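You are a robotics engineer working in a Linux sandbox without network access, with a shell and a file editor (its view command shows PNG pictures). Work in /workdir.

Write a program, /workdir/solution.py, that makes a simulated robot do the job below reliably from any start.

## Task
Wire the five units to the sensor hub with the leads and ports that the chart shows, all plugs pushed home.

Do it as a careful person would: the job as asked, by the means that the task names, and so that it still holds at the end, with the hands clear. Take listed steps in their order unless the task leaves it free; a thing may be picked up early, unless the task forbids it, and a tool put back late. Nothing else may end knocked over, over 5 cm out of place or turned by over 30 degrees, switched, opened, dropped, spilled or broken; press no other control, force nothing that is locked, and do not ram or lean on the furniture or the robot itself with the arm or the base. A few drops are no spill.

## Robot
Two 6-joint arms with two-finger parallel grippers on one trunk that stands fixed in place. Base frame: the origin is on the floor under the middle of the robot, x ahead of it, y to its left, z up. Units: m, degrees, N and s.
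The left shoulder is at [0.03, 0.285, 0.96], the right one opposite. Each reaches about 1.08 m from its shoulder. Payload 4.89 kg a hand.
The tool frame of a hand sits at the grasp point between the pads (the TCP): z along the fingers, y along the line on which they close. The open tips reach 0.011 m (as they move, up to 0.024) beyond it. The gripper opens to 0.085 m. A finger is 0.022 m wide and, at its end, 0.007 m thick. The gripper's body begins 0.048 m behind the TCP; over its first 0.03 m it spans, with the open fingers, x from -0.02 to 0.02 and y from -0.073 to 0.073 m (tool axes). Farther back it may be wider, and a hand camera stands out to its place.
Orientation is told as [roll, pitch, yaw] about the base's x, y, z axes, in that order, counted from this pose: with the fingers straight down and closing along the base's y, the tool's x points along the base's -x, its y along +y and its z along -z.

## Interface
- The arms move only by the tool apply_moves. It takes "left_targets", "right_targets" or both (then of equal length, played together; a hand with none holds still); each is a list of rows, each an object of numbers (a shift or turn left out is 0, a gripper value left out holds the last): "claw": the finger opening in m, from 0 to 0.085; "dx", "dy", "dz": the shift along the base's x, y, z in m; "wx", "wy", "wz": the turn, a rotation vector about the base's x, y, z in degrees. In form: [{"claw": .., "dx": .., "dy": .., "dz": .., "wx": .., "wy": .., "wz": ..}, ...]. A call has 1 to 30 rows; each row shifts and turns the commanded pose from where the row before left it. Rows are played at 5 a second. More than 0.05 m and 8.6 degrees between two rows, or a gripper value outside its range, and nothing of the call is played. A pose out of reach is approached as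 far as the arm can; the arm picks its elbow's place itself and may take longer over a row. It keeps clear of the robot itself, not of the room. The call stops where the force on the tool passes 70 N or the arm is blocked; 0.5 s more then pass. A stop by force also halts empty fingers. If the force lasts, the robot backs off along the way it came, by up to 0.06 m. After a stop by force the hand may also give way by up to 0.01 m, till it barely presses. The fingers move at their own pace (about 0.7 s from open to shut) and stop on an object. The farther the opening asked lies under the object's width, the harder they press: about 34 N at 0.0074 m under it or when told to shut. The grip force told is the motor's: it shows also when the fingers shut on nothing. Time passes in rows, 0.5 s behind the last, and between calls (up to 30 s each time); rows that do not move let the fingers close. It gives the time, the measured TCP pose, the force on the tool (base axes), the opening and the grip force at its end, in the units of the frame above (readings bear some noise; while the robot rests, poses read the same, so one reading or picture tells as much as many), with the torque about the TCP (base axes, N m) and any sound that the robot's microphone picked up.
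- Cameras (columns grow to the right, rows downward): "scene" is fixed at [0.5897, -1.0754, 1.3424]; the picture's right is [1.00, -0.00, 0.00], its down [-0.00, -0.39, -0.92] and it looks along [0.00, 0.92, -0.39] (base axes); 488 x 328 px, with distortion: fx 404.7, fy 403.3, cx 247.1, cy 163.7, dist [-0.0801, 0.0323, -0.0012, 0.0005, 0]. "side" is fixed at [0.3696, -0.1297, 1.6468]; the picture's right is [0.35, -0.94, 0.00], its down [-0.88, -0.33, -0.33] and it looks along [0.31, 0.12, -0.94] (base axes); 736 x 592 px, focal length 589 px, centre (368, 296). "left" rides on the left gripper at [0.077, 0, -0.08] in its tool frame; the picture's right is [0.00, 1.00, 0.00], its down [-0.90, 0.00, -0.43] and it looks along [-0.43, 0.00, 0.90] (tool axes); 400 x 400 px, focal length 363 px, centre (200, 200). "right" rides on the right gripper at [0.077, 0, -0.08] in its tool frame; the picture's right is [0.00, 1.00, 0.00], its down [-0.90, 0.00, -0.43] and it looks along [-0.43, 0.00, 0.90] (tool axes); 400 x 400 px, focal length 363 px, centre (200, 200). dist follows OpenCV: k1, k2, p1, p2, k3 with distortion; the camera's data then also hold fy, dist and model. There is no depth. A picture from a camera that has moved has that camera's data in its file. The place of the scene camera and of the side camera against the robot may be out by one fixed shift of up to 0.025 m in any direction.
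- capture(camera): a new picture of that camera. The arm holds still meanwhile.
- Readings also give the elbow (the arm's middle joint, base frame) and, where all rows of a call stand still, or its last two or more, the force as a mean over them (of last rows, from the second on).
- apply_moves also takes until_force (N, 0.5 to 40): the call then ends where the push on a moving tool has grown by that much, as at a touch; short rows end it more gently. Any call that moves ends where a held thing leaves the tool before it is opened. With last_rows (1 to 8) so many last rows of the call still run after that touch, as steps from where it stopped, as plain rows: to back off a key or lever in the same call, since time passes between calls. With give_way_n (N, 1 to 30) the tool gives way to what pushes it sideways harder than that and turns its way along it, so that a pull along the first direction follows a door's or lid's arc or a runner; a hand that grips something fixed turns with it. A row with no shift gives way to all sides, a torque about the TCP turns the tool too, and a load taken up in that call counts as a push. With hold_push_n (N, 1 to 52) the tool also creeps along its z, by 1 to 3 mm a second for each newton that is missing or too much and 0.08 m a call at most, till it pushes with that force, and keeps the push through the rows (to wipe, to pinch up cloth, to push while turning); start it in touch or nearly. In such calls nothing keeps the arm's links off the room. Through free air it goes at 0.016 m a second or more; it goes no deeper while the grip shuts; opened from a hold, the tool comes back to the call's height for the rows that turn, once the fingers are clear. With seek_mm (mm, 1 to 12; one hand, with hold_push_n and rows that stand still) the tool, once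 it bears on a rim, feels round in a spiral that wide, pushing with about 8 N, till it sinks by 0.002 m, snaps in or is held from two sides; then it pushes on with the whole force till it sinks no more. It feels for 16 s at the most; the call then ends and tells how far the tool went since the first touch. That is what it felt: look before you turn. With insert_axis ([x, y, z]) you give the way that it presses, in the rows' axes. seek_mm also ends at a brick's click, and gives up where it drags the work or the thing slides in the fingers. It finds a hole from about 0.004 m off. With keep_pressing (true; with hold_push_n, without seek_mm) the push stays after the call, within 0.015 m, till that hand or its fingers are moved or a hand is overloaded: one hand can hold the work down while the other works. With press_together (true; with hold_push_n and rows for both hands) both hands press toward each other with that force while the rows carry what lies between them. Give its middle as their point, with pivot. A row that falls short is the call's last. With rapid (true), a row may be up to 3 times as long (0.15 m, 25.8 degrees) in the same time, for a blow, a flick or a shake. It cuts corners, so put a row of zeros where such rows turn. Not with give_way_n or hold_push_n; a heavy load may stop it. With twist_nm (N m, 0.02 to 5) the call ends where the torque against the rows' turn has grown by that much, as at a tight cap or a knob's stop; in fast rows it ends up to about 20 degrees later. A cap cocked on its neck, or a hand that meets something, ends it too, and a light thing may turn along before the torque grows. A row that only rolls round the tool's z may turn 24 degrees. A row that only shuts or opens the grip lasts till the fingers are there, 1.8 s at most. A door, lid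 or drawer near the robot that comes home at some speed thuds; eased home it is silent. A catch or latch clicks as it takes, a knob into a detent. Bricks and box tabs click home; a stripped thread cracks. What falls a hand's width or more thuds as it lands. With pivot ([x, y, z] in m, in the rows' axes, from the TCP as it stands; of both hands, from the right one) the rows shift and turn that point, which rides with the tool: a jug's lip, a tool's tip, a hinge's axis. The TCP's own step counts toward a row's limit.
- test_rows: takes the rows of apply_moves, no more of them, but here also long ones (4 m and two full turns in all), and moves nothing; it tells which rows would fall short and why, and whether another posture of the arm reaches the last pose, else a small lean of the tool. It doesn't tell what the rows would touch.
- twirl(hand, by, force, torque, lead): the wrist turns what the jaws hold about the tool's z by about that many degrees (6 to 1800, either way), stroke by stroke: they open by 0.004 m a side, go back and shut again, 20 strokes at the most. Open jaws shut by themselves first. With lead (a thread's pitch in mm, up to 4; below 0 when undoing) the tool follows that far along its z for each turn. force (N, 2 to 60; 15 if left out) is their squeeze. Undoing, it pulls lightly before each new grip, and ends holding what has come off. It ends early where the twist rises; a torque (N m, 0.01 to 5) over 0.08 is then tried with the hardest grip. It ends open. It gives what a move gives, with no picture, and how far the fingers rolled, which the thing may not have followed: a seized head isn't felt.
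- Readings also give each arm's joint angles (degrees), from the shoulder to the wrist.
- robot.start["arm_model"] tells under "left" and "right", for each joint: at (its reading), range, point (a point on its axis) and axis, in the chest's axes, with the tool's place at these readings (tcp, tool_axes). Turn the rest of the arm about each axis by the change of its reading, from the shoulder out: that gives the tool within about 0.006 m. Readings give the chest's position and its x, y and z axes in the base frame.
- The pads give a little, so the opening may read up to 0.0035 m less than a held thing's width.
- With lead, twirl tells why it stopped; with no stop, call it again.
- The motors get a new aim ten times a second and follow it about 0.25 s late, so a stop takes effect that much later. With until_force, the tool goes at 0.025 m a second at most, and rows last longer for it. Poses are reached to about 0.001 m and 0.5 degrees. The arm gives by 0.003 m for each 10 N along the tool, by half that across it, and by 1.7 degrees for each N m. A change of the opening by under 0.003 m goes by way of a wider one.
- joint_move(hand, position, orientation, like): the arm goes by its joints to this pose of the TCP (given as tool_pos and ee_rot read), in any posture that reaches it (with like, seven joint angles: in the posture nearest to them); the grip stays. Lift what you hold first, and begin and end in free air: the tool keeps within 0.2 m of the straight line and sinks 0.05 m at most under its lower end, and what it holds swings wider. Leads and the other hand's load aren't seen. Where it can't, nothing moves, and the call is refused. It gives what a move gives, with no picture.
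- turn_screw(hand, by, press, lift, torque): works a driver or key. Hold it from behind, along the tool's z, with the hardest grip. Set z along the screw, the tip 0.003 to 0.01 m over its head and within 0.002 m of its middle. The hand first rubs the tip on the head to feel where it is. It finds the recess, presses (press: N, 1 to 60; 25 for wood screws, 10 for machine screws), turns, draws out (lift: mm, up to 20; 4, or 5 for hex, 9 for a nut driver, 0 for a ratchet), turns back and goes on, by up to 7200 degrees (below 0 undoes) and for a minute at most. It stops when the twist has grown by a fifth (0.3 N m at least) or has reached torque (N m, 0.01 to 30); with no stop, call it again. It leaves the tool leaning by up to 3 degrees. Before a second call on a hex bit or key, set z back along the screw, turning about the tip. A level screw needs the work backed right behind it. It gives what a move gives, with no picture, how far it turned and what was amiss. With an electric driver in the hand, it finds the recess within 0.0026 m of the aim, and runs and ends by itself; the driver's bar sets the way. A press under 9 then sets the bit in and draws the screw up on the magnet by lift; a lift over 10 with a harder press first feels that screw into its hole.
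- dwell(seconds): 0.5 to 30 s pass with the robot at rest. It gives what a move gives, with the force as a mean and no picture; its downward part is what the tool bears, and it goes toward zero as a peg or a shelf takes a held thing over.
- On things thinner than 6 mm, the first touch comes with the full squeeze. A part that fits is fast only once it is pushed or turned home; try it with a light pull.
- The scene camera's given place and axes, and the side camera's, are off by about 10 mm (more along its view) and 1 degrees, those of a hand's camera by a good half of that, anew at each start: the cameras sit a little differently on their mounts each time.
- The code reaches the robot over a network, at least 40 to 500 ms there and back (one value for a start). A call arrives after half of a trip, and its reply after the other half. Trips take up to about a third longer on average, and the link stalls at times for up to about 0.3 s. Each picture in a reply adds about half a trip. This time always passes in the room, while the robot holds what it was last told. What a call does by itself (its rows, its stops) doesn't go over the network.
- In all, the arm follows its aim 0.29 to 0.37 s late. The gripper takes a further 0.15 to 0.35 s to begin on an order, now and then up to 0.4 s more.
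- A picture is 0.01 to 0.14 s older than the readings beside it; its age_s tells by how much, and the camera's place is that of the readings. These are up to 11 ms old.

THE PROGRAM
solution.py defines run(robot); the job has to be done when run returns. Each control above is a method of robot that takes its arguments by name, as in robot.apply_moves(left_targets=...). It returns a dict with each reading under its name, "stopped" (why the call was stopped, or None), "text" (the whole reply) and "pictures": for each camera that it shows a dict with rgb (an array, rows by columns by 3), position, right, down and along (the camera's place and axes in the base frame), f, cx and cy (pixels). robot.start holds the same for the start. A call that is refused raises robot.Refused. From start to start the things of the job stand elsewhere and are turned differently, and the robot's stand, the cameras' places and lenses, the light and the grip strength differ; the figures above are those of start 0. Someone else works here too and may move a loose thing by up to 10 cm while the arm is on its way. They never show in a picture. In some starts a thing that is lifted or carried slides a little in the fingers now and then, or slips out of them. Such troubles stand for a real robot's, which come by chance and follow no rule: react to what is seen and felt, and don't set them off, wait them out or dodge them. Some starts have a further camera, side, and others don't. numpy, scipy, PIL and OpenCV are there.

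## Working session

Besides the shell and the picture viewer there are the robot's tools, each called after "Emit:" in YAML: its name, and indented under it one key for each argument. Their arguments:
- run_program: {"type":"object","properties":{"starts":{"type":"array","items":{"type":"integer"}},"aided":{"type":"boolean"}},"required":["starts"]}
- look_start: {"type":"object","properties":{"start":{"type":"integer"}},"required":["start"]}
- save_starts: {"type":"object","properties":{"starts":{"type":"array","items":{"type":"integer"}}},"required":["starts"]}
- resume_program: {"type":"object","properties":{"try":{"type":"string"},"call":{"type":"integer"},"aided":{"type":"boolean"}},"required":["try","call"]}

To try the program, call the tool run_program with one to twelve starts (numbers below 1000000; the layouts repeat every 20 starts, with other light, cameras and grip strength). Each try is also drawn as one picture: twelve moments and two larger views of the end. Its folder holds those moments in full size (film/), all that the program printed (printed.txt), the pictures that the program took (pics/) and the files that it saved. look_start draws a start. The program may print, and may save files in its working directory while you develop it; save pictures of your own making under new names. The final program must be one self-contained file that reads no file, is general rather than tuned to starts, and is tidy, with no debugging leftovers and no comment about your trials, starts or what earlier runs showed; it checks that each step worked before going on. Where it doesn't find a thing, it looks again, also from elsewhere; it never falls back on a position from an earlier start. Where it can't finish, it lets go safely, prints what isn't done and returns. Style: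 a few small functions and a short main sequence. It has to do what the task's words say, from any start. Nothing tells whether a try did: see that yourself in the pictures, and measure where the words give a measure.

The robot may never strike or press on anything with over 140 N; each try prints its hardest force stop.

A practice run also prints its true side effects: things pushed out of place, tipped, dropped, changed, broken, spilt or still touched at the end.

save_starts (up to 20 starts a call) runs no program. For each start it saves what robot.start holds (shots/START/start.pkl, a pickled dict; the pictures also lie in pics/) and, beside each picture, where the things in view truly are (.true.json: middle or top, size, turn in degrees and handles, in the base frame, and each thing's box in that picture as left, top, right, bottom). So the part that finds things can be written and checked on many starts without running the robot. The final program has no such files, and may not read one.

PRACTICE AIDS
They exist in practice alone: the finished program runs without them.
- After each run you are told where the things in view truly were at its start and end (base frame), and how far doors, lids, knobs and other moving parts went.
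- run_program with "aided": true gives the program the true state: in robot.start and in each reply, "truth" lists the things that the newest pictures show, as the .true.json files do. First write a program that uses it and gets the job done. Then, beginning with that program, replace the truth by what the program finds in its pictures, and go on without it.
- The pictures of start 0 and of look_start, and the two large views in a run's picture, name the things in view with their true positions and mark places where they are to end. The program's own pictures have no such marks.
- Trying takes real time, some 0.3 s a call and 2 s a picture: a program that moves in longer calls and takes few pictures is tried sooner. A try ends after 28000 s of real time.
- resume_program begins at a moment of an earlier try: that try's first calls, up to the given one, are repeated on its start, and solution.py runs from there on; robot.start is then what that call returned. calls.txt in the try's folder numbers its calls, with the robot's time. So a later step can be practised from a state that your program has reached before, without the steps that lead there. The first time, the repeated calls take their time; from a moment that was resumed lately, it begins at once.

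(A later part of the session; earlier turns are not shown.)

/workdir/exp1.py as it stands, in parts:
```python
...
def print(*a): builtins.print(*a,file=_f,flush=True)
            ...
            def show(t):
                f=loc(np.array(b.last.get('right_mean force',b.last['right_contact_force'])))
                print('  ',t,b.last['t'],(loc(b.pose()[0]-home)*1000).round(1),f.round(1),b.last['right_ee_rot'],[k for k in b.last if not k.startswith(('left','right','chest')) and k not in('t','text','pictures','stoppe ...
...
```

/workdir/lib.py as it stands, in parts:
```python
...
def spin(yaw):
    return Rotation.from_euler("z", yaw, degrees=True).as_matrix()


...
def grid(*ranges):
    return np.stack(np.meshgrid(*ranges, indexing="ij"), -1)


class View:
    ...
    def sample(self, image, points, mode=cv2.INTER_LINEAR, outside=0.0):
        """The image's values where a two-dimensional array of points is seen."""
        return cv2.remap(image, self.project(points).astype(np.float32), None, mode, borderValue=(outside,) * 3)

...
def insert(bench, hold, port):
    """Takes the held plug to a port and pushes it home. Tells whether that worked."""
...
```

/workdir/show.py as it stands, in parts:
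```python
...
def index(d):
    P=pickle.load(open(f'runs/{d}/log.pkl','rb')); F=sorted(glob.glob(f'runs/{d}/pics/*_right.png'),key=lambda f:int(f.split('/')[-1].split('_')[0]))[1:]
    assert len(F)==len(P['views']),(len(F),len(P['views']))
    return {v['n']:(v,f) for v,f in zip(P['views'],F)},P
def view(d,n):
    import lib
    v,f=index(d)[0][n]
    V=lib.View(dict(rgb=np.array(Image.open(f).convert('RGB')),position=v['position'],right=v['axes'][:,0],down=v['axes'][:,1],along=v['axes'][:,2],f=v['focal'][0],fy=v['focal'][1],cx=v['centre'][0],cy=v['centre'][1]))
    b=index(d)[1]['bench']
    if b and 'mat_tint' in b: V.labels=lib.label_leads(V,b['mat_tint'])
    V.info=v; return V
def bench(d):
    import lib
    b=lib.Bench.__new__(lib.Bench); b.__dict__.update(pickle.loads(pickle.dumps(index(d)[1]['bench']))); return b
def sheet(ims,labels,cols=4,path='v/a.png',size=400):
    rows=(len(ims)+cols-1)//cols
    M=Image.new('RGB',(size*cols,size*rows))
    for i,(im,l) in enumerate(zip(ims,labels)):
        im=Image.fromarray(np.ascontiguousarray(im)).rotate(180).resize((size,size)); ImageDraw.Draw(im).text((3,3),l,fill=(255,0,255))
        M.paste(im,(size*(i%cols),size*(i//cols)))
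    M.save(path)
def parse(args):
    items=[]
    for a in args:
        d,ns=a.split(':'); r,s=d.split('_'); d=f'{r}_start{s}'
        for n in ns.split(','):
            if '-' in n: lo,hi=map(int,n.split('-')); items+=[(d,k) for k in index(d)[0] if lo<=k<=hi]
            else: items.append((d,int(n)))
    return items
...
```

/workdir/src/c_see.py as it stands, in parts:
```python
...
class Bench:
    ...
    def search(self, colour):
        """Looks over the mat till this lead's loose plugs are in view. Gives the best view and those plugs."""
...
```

```bash
cd /workdir && python3 summ.py 008_start48 008_start53 008_start55; python3 show.py 008_48:30-45,117-127
```

```text
008_start48 | GREEN: C0@41 clut76 F1 C3@43 h s1 C0@59 clut20 F1 s1 | BLUE: P@69 t C8@83 h s1 C4@99 h | WHITE: s0 haul_in@125 P@125 s0 haul_in@135 P@135 t F3 s0 haul_in@150 P@150 t F3 s0 | RED: P@171 t C1@185 h s1 C5@201 h | YELLOW: P@217 t C2@231 h s1 C7@247 h | INSPECT@261 ok | GREEN: s1 C0@277 h | WHITE: s0 haul_in@299 P@299 t F3 s0 haul_in@314 P@314 s0 haul_in@322 P@322 t F3 s0 | INSPECT@337 ok | WHITE: s0 haul_in@355 P@355 t F3 s0 haul_in@370 P@370 t F3 s0 haul_in@385 P@385 t F3 s0 | INSPECT@403 ok | WHITE: s0 haul_in@421 P@421 t F3 s0 haul_in@436 P@436 t F3 s0 haul_in@451 P@451 t s0 | INSPECT@471 ok | WHITE: s0 haul_in@489 P@489 t s0 haul_in@509 P@509 t F3 s0 haul_in@527 P@527 s0 | INSPECT@535 ok | WHITE: s0 haul_in@553 P@553 t F3 s0 haul_in@571 P@571 s1 C6@581 F1 s0 haul_in@591 P@591 t F3 s0 | INSPECT@609 ok | WHITE: s0 haul_in@627 P@627 t F3 s1 C6@642 F1 s1 haul_in@652 P@652 s0 haul_in@660 P@660 s0 | INSPECT@670 ok | WHITE: s0 haul_in@688 P@688 s1 C6@696 F1 s0 haul_in@706 P@706 t F3 s0 haul_in@721 P@721 t F3 s0 | INSPECT@736 ok END 1291.2 n=8
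008_start53 | YELLOW: P@41 t C7@55 h s1 C2@71 h | BLUE: P@91 t C8@105 h s1 C4@121 h | WHITE: SHORTc140[-0.4, 15.3, 0.1] P@141 t C9@155 h s1 C6@171 h | GREEN: P@191 t C0@205 h s1 C3@227 clut293 F1 s1 | RED: s1 C5@239 clut221 F1 s1 haul_in@249 P@249 t P@263 t C5@279 clut172 F1 C1@281 clut317 F1 P@285 t s1 C5@305 clut248 F1 s1 | INSPECT@315 ok | RED: s1 C5@337 clut252 F1 s1 haul_in@347 P@347 t P@361 t C1@375 clut77 F1 C5@377 clut104 F1 P@381 t C1@395 clut137 F1 C5@397 clut167 F1 | GREEN: s1 C3@403 h | INSPECT@417 ok | RED: C1@429 clut137 F1 C5@431 clut169 F1 P@435 t C5@449 clut143 F1 C1@451 clut118 F1 P@455 t C5@469 clut156 F1 C1@471 clut128 F1 P@475 t C1@490 clut174 F1 C5@492 clut163 F1 | INSPECT@496 ok | RED: C1@508 clut171 F1 C5@510 clut162 F1 P@514 t C5@528 clut174 F1 C1@530 clut119 F1 P@534 t C5@548 clut70 F1 C1@550 h s1 C5@566 clut74 F1 s1 P@570 t s1 C5@584 clut79 F1 | INSPECT@586 ok | RED: s1 C5@598 clut84 F1 s1 P@602 t s1 C5@616 clut83 F1 s1 P@620 t s1 C5@634 clut82 F1 s1 P@638 t s1 C5@652 clut86 F1 s1 | INSPECT@656 ok | RED: s1 C5@668 clut81 F1 s1 P@672 t s1 C5@686 clut82 F1 s1 P@690 t s1 C5@704 clut82 F1 s1 P@708 t s1 C5@722 clut82 F1 s1 | INSPECT@726 ok | RED: s1 C5@738 clut84 F1 s1 P@742 t s1 C5@756 clut87 F1 s1 P@760 t s1 C5@774 clut84 F1 s1 P@778 t s1 C5@792 clut86 F1 s1 | INSPECT@796 ok | RED: s1 C5@808 clut86 F1 s1 P@812 t s1 C5@826 clut87 F1 s1 P@830 t s1 C5@844 clut86 F1 s1 P@848 t s1 C5@862 clut80 F1 s1 | INSPECT@866 ok END 1909.0 n=9
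008_start55 | WHITE: C9@41 h s1 C6@57 clut20 F1 s1 | GREEN: P@67 P@69 C0@71 h s1 C3@87 h | BLUE: P@107 t C4@121 h s1 C8@137 h | YELLOW: P@157 t C2@171 h s1 C7@187 h | RED: s1 C5@209 h s1 C1@225 F1 s1 | INSPECT@231 ok | RED: s1 C1@247 F1 s1 P@253 s1 C1@259 F1 s1 P@263 s1 C1@269 F1 s1 P@275 s1 C1@281 F1 s1 | WHITE: s1 C6@289 h | INSPECT@303 ok | RED: s1 C1@315 F1 s1 P@321 s1 C1@327 F1 s1 P@331 s1 C1@337 F1 s1 P@341 s1 C1@347 F1 s1 | INSPECT@351 ok | RED: s1 C1@365 F1 s1 P@371 s1 C1@377 F1 s1 P@381 s1 C1@387 F1 s1 P@391 s1 C1@397 F1 s1 | INSPECT@401 ok | RED: s1 C1@415 F1 s1 P@419 s1 C1@425 F1 s1 P@429 s1 C1@435 F1 s1 P@441 s1 C1@447 F1 s1 | INSPECT@453 ok | RED: s1 C1@467 F1 s1 P@473 s1 C1@477 F1 s1 P@483 s1 C1@487 F1 s1 P@493 s1 C1@497 F1 s1 | INSPECT@503 ok | RED: s1 C1@517 F1 s1 P@521 s1 C1@527 F1 s1 P@531 s1 C1@537 F1 s1 P@541 s1 C1@547 F1 s1 | INSPECT@551 ok | RED: s1 C1@565 F1 s1 P@571 s1 C1@577 F1 s1 P@583 s1 C1@587 F1 s1 P@593 s1 C1@597 F1 s1 | INSPECT@603 ok END 1157.7 n=9
```

View /workdir/v/a.png

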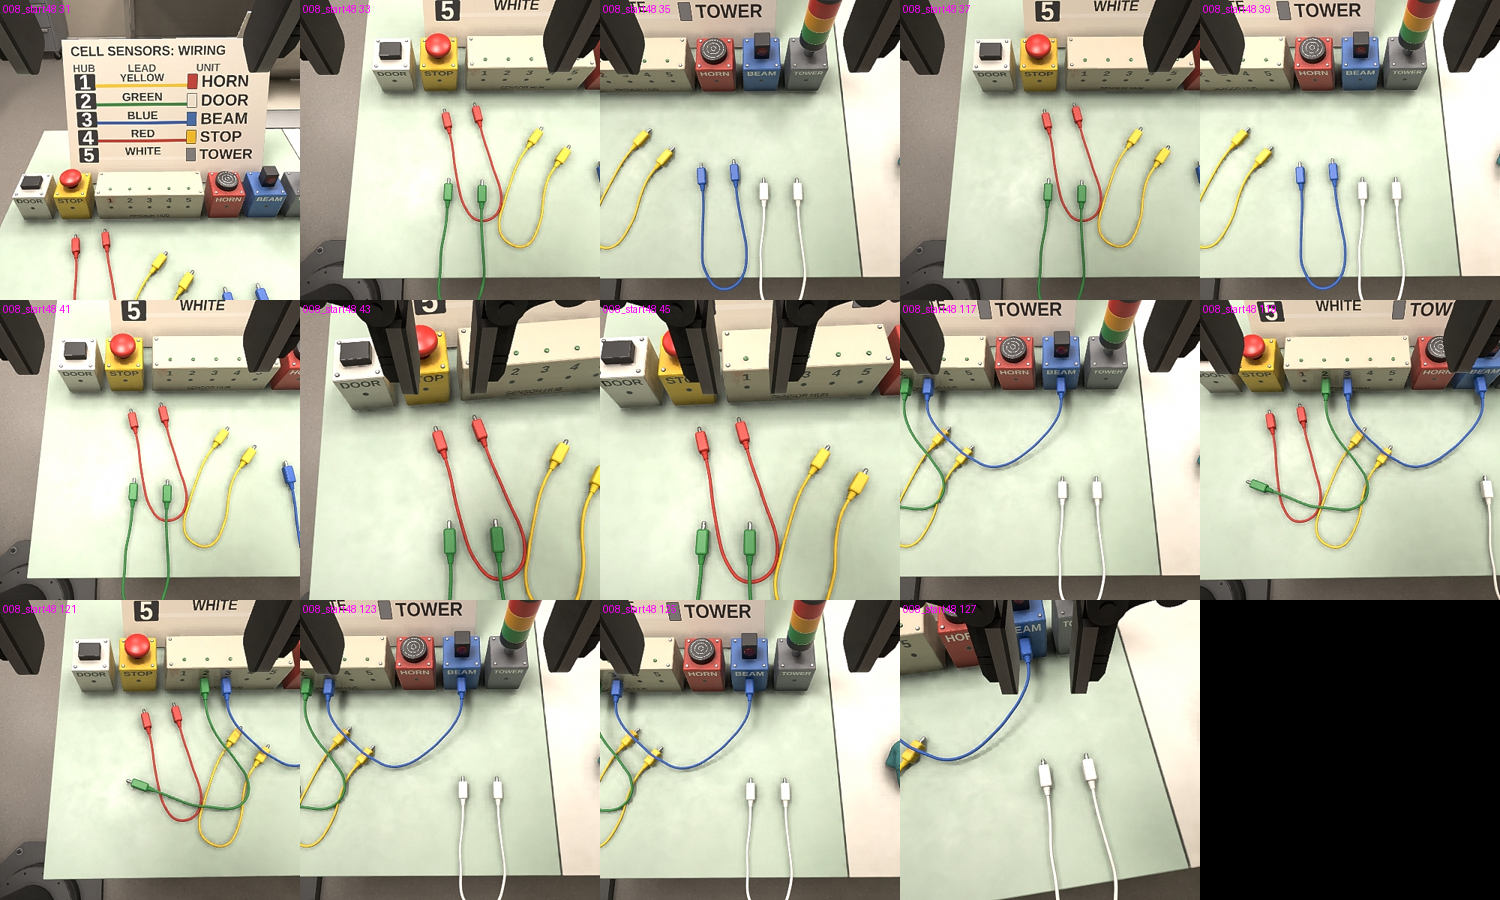

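```bash
cd /workdir && cat > t12.py <<'E'
import show,lib,numpy as np,sys
PAL=np.array([[60,60,60],[255,0,0],[255,255,0],[0,200,0],[0,80,255],[255,255,255]],np.uint8)
items=show.parse(sys.argv[1:]); ims=[];L=[]
for d,n in items:
    v=show.view(d,n); ims+=[v.rgb,PAL[v.labels]]; L+=[f'{d} {n}','']
show.sheet(ims,L,cols=4,size=400)
E
python3 t12.py 008_48:35,41,125,127; python3 - <<'E'
import sys; sys.path.insert(0,'/workdir')
import show,numpy as np
np.set_printoptions(precision=3,suppress=True,linewidth=200)
v=show.view('008_start48',127); print(show.bench('008_start48').mat_tint)
r=v.rgb[::-1,::-1]
print(r[232,185:205]); print(r[330,192:208]); print(r[300,100],r[200,300])
E
```

```text
[-0.037 -0.117  5.486]
[[180 180 164]
 [255 255 249]
 [255 255 252]
 [254 254 254]
 [254 255 255]
 [254 255 254]
 [255 255 255]
 [254 254 253]
 [254 255 255]
 [254 255 255]
 [253 253 253]
 [254 254 254]
 [255 255 253]
 [255 255 250]
 [255 255 252]
 [184 181 167]
 [119 119 103]
 [135 139 122]
 [136 142 122]
 [173 180 159]]
[[214 222 197]
 [212 220 195]
 [199 206 183]
 [199 206 183]
 [198 206 183]
 [194 202 179]
 [192 194 175]
 [228 225 212]
 [255 255 251]
 [255 255 250]
 [244 239 226]
 [157 156 137]
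 [203 208 185]
 [201 208 183]
 [197 205 179]
 [201 209 184]]
[226 232 206] [219 230 204]
```

View /workdir/v/a.png

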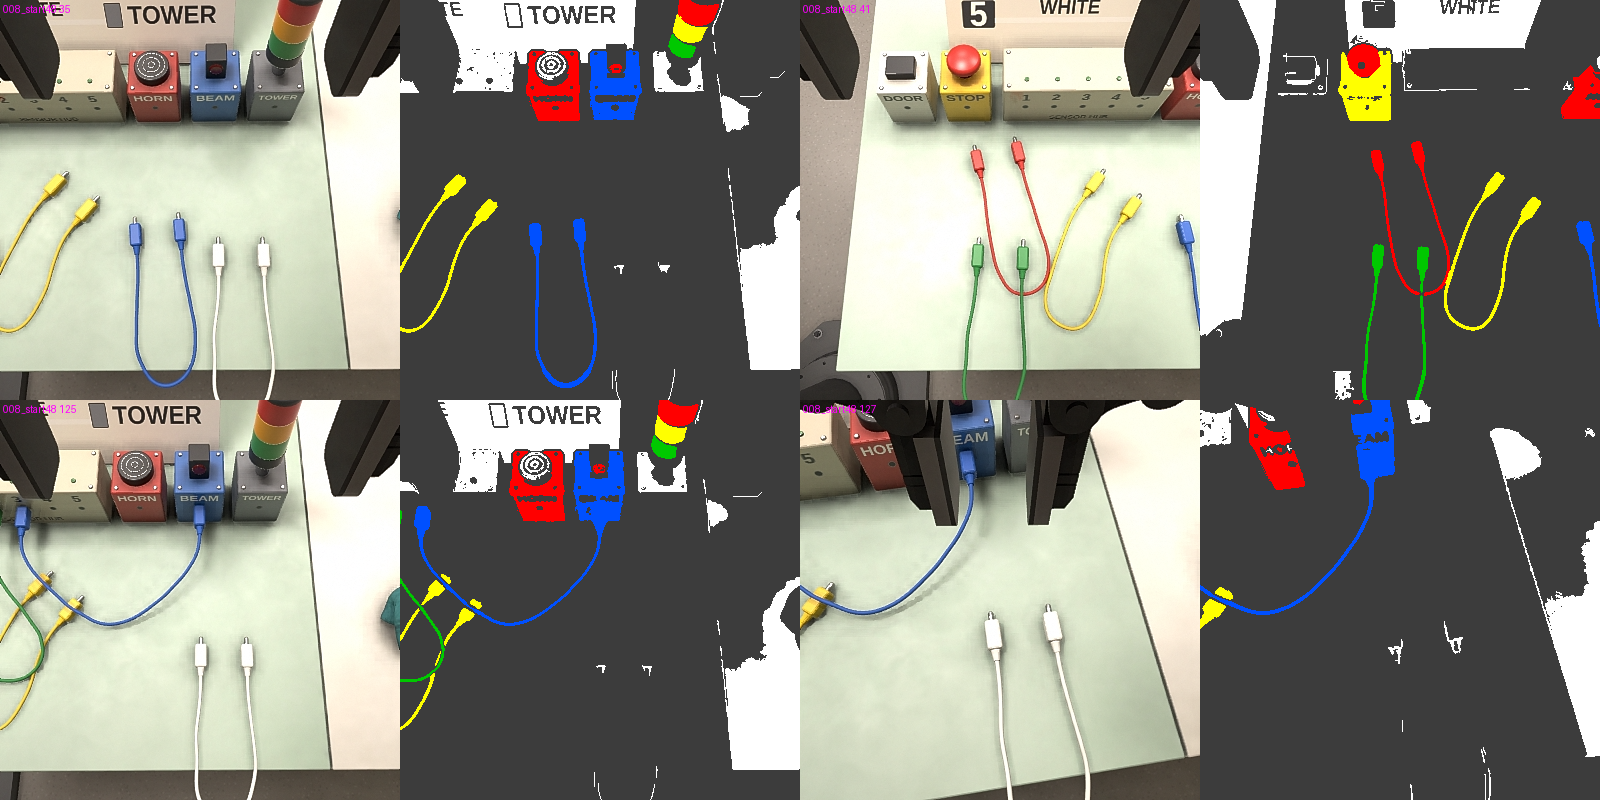

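```bash
cd /workdir && cat > t13.py <<'E'
import show,lib,numpy as np,sys,glob,os
ims=[];L=[]
for d in sorted(glob.glob('runs/00[678]_*')):
    d=d[5:]
    try: I,P=show.index(d)
    except Exception as e: print(d,e); continue
    if not P['bench'] or 'mat_tint' not in P['bench']: continue
    ns=[n for n,(v,f) in I.items() if abs(v['position'][2]-0.45)<0.02 and abs(v['position'][1]+0.2)<0.02]
    if not ns: continue
    v=show.view(d,ns[0]); ims.append(v.rgb); L.append(f'{d} {ns[0]}')
    m=P['bench']['mat_tint']; print(d,ns[0],np.round(m,3),np.round(np.exp([m[0]+m[2],m[2],m[1]+m[2]])-8), (v.rgb.min(-1)>250).mean().round(3))
show.sheet(ims,L,cols=7,size=260)
E
python3 t13.py
```

```text
006_start0 35 [-0.038 -0.12   5.172] [162. 168. 148.] 0.0
006_start4 35 [-0.069 -0.141  5.035] [135. 146. 125.] 0.0
006_start6 35 [-0.109 -0.07   5.056] [133. 149. 138.] 0.0
006_start7 35 [-0.043 -0.176  5.166] [160. 167. 139.] 0.0
007_start20 35 [-0.098 -0.096  5.021] [129. 144. 130.] 0.0
007_start24 35 [-0.09  -0.104  5.097] [142. 156. 139.] 0.0
007_start25 35 [-0.039 -0.171  5.205] [167. 174. 145.] 0.0
007_start26 35 [-0.101 -0.056  5.248] [164. 182. 172.] 0.0
007_start28 35 [-0.072 -0.091  5.121] [148. 159. 145.] 0.0
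007_start29 35 [-0.045 -0.14   5.129] [154. 161. 139.] 0.0
007_start32 35 [-0.077 -0.107  5.091] [143. 155. 138.] 0.0
007_start37 35 [-0.033 -0.093  5.024] [139. 144. 130.] 0.0
007_start38 35 [-0.041 -0.104  5.082] [147. 153. 137.] 0.0
008_start41 35 [-0.092 -0.051  5.354] [185. 204. 193.] 0.0
008_start42 35 [-0.134 -0.05   5.019] [124. 143. 136.] 0.0
008_start43 35 [-0.079 -0.112  5.109] [145. 158. 140.] 0.0
008_start47 35 [-0.12  -0.089  5.1  ] [137. 156. 142.] 0.0
008_start48 35 [-0.037 -0.117  5.486] [224. 233. 207.] 0.017
008_start50 35 [-0.072 -0.13   4.997] [130. 140. 122.] 0.0
008_start51 35 [-0.039 -0.101  5.216] [169. 176. 158.] 0.0
008_start52 35 [-0.043 -0.085  5.004] [135. 141. 129.] 0.0
008_start53 35 [-0.104 -0.093  5.207] [156. 175. 158.] 0.0
008_start54 35 [-0.055 -0.164  5.315] [185. 195. 165.] 0.0
008_start55 35 [-0.042 -0.109  5.005] [135. 141. 126.] 0.0
008_start58 35 [-0.057 -0.143  5.026] [136. 144. 124.] 0.0
```

View /workdir/v/a.png

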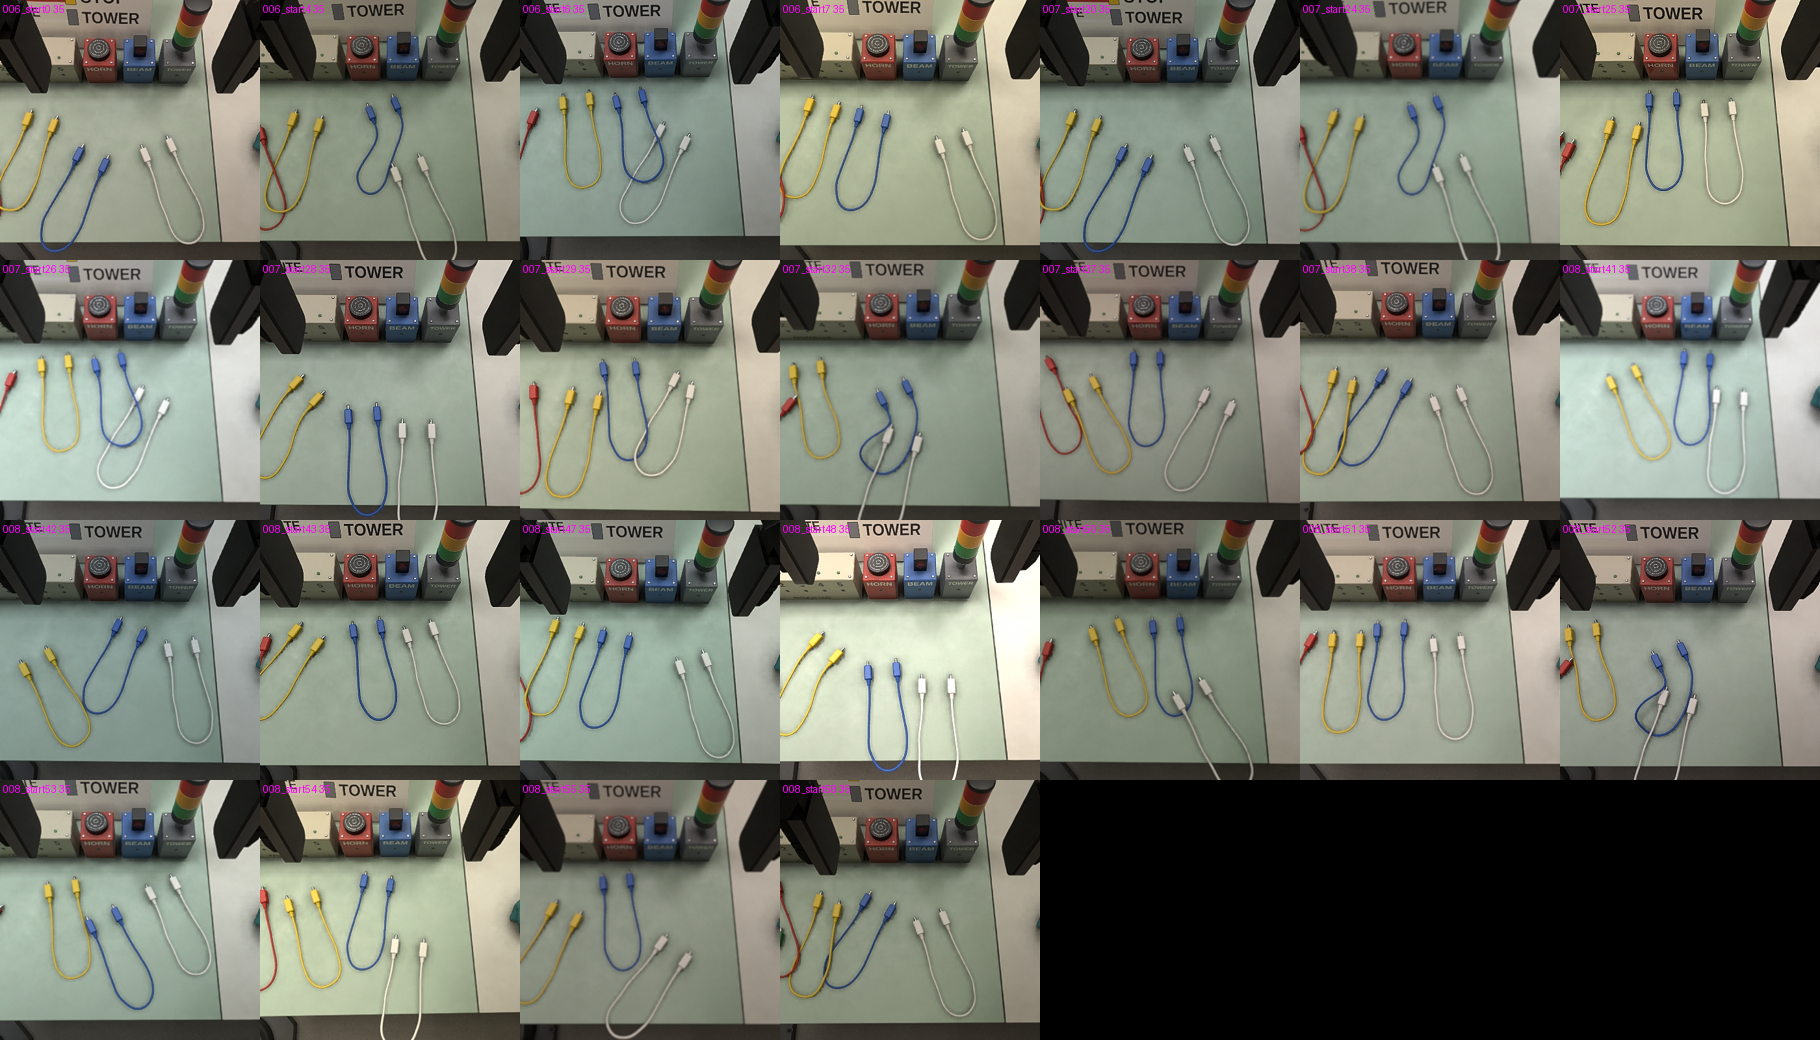

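```bash
cd /workdir && python3 show.py 008_53:33,203,225,227,237,239,247,261,277,279,303,373,427,548,566
```

```text
Traceback (most recent call last):
  File "/workdir/show.py", line 35, in <module>
    sheet([np.array(Image.open(index(d)[0][n][1]).convert('RGB')) for d,n in items],[f'{d} {n}' for d,n in items],cols=4 if len(items)<=12 else 5,size=360 if len(items)<=12 else 300)
                               ~~~~~~~~~~~^^^
KeyError: 203
```

View /workdir/v/a.png

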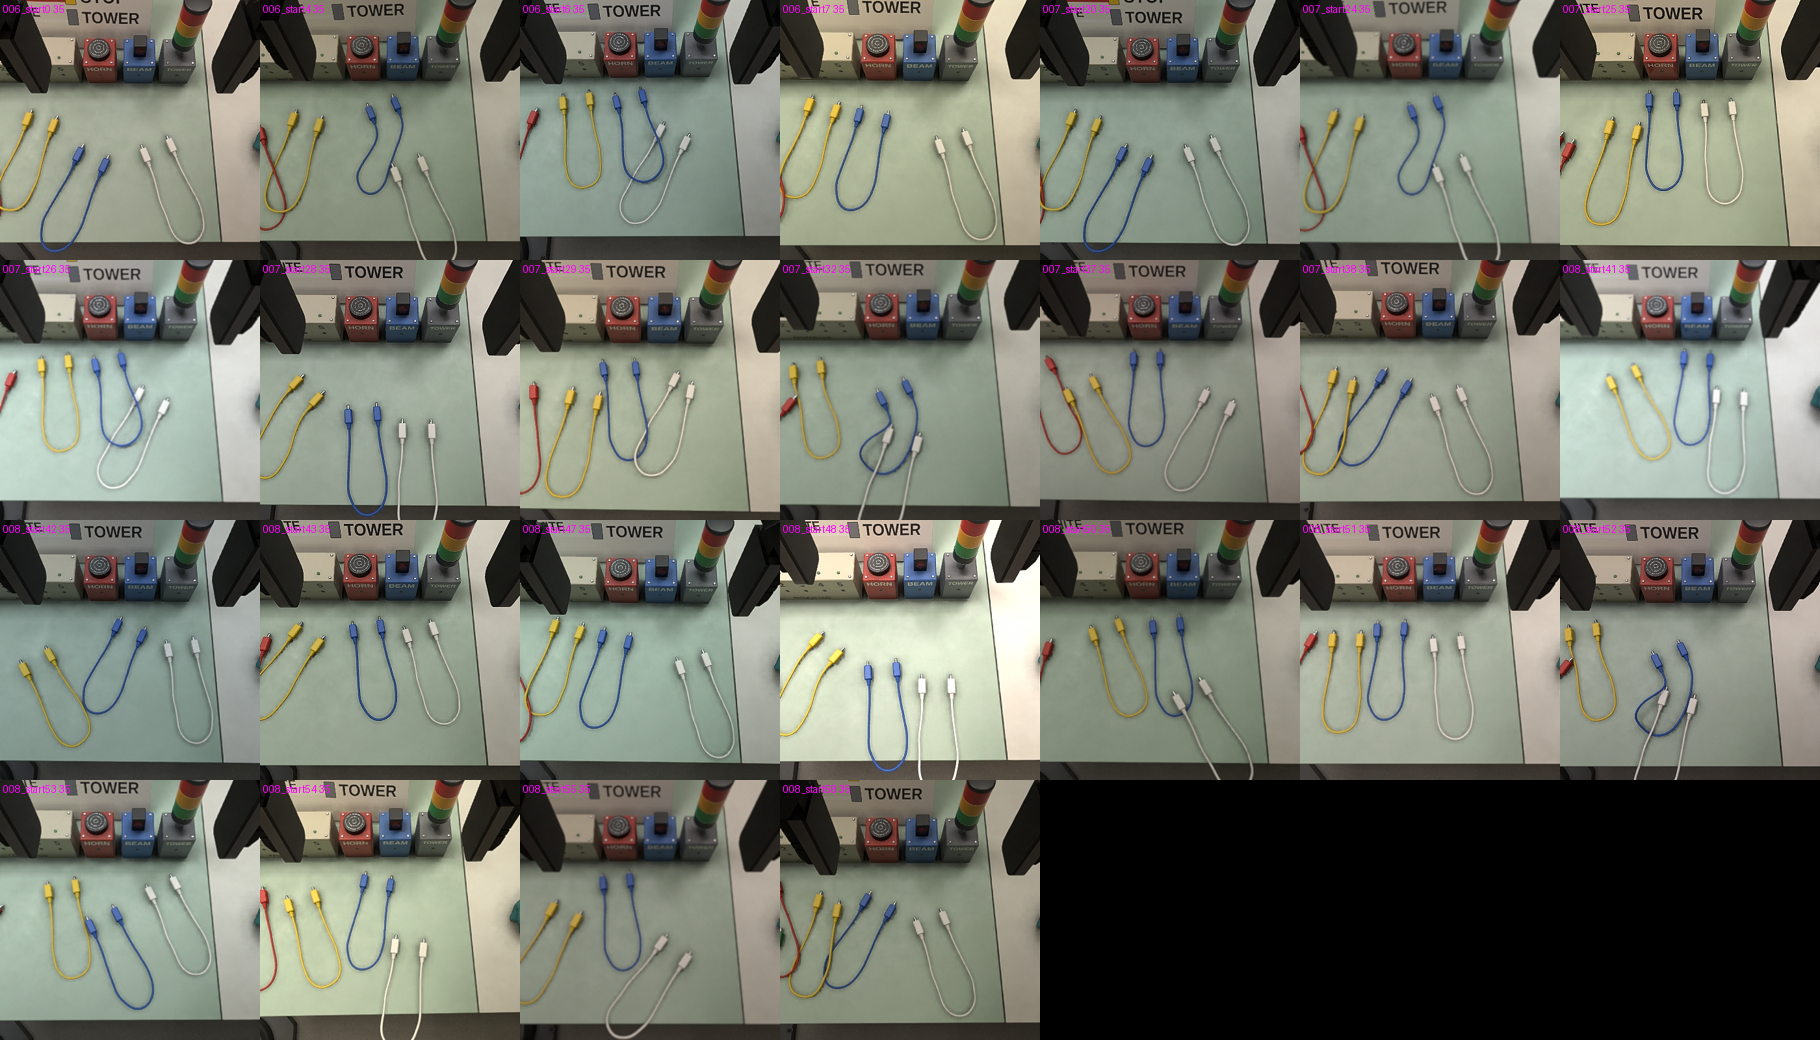

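```bash
cd /workdir && sed -i 's/else: items.append((d,int(n)))/else: items.append((d,min(index(d)[0],key=lambda k:abs(k-int(n)-0.1))))/' show.py && python3 show.py 008_53:33,193,205,225,229,239,241,263,279,281,305,375,429,550,568 && echo ok
```

```text
ok
```

View /workdir/v/a.png

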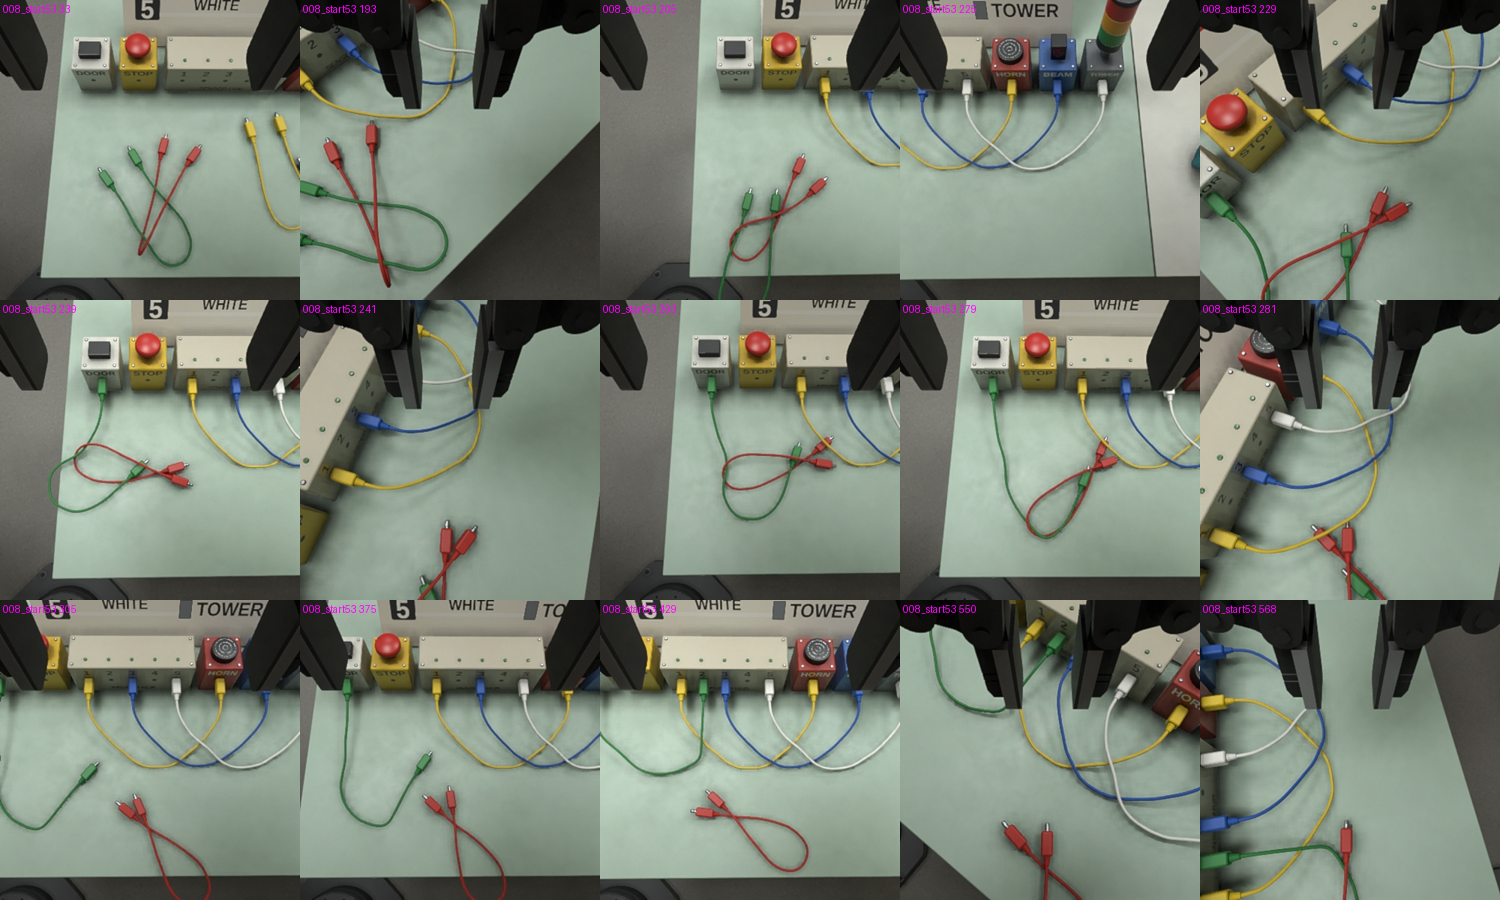

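```bash
cd /workdir && python3 show.py 008_53:566,568,572,584,586,600,654 008_55:33,59,189,209,211,225,247,253 && echo ok; grep -n -A14 "c570\] drag" runs/008_start53/log.txt | cut -c1-220
```

```text
ok
758:  [1241s c570] drag B V570 red [[-0.1465, 0.038, 0.007, 260.6667, 0.0]] [-0.2, 0.048, 0.007] 19.33
759-    within_tether B V570 red [-0.1574, 0.1455, 0.003] [-0.2459, 0.1458, 0.003] = [-0.153, 0.1455, 0.003]
760-    [1244s c572] take_cable B red [-0.1574, 0.1455, 0.003, 145.0855] -34.91
761-      mv c573 to [-0.1574, 0.1455, 0.0735] err [-0.2 -0.3 -0.1] att [-35.3  -0.   -0.2] F [ 0.8 -0.8 -0.3] op 0.0201  
762-      still_there V574 red [-0.1574, 0.1455, 0.003, 145.0855] -34.91 = True
763-      mv c575 to [-0.1574, 0.1455, 0.0295] err [-0.2 -0.3 -0. ] att [-35.3  -0.   -0.2] F [ 0.1  0.4 -0.4] op 0.0201  
764-      mv c576 to [-0.1574, 0.1455, 0.0215] err [-0.3 -0.3  2.5] att [-35.3  -0.   -0.2] F [0.5 0.5 1.3] op 0.0201  stopped in row 6 (right hand): the force on the tool changed by as much as was asked; the 
765-      mv c577 to [-0.1578, 0.1452, 0.0245] err [ 0.1  0.4 -0.4] att [-35.3  -0.   -0.2] F [-0.3 -0.1 -0.6] op 0.0201  
766-      grip c578 0.0 -> 0.0032 40.8 F [ 0.4 -0.3  0. ]  
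767-    = True
768-    mv c579 to [-0.1576, 0.1457, 0.0361] err [ 0.3 -0.3  0.2] att [-35.3  -0.1  -0.2] F [ 0.1 -0.6 -0.2] op 0.0032  
769-    mv c580 to [-0.153, 0.1455, 0.0363] err [-0.4 -0.   0.7] att [-15.4   0.1   0.2] F [-1.5  0.5 -0.1] op 0.0032  
770-    grip c581 0.023 -> 0.023 0.1 F [ 0.4 -0.2  0.1]  
771-    mv c582 to [-0.1534, 0.1455, 0.1069] err [-0.8  1.3 -0.6] att [-15.4   0.1   0.2] F [-0.1  0.5 -0.7] op 0.023  
772-  = None
```

View /workdir/v/a.png

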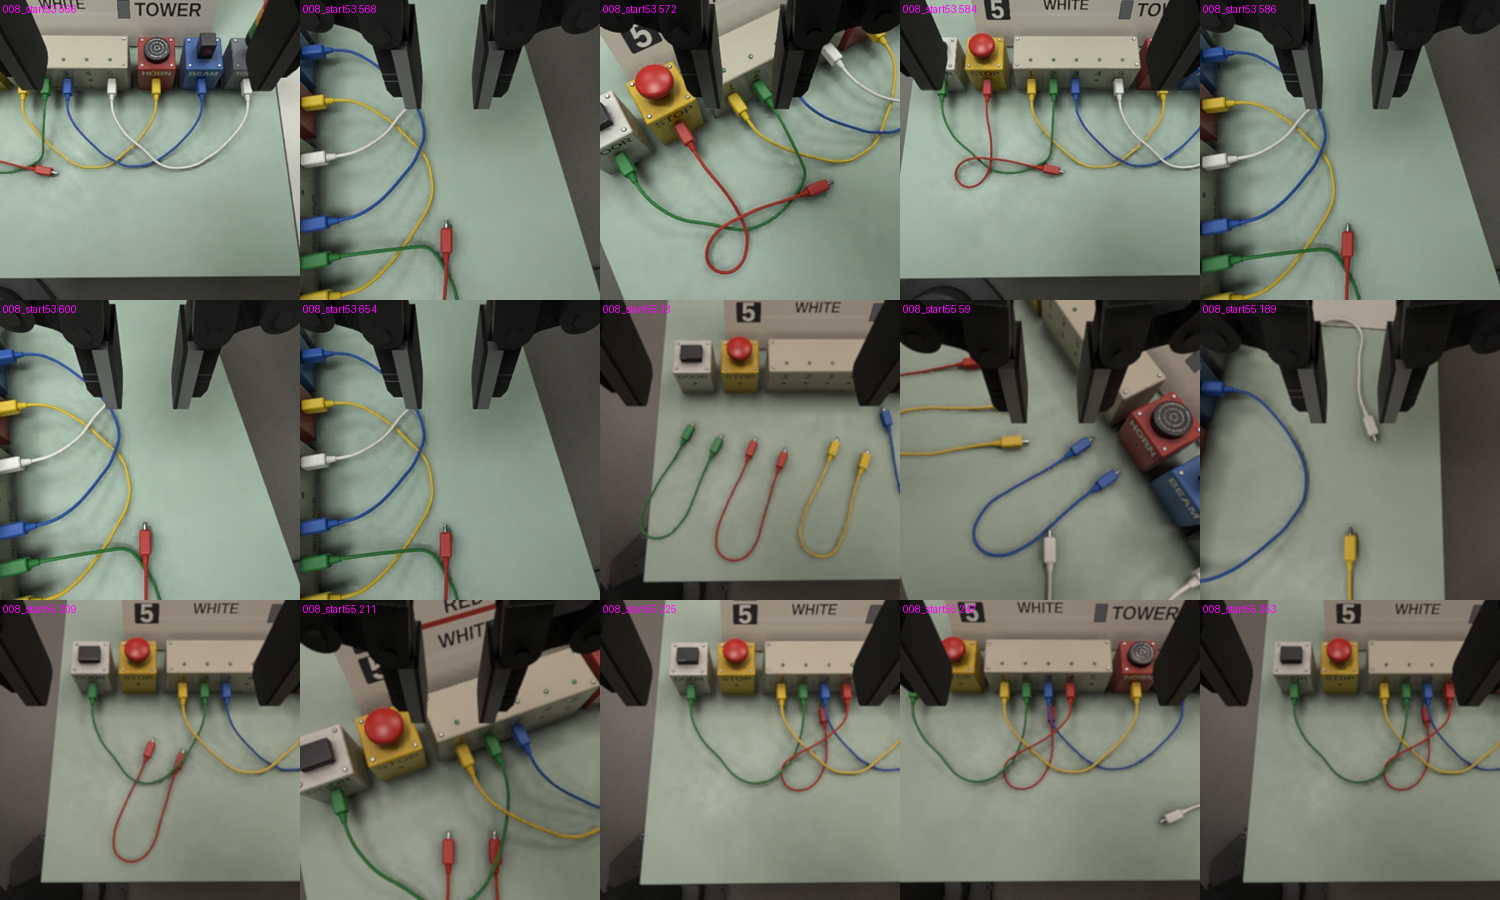

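```bash
cd /workdir && cat > t14.py <<'E'
import show,lib,numpy as np,sys,glob,re,cv2
ims=[];L=[];seen=set()
for d in sorted(glob.glob('runs/00[678]_*')):
    d=d[5:]
    for l in open(f'runs/{d}/log.txt'):
        m=re.search(r'clutter \(V(\d+) (\w+) (\[.*?\]) \S+\) (\d+)',l)
        if m and int(m[4])>8:
            n,c,pose,a=int(m[1]),m[2],np.array(eval(m[3])),int(m[4])
            key=(d,c,round(a/25)) 
            if key in seen or d.endswith('53') and n>300: continue
            seen.add(key)
            v=show.view(d,n)
            patch=lib.grid(np.arange(-0.05,0.035,0.0005),np.arange(-0.0425,0.0425,0.0005),[0])[:,:,0]
            im=v.sample(v.rgb,pose[:3]+patch@lib.spin(pose[3]).T).copy()
            for s in(-1,1): cv2.rectangle(im,(85+s*23,100-30),(85+s*37,100+14),(255,0,255),1)
            ims.append((a,im,f'{d[:3]}_{d[9:]} {n} {c[0]} {a}'))
ims.sort(key=lambda t:t[0]); print(len(ims))
show.sheet([t[1] for t in ims],[t[2] for t in ims],cols=10,size=170)
E
python3 t14.py
```

```text
63
```

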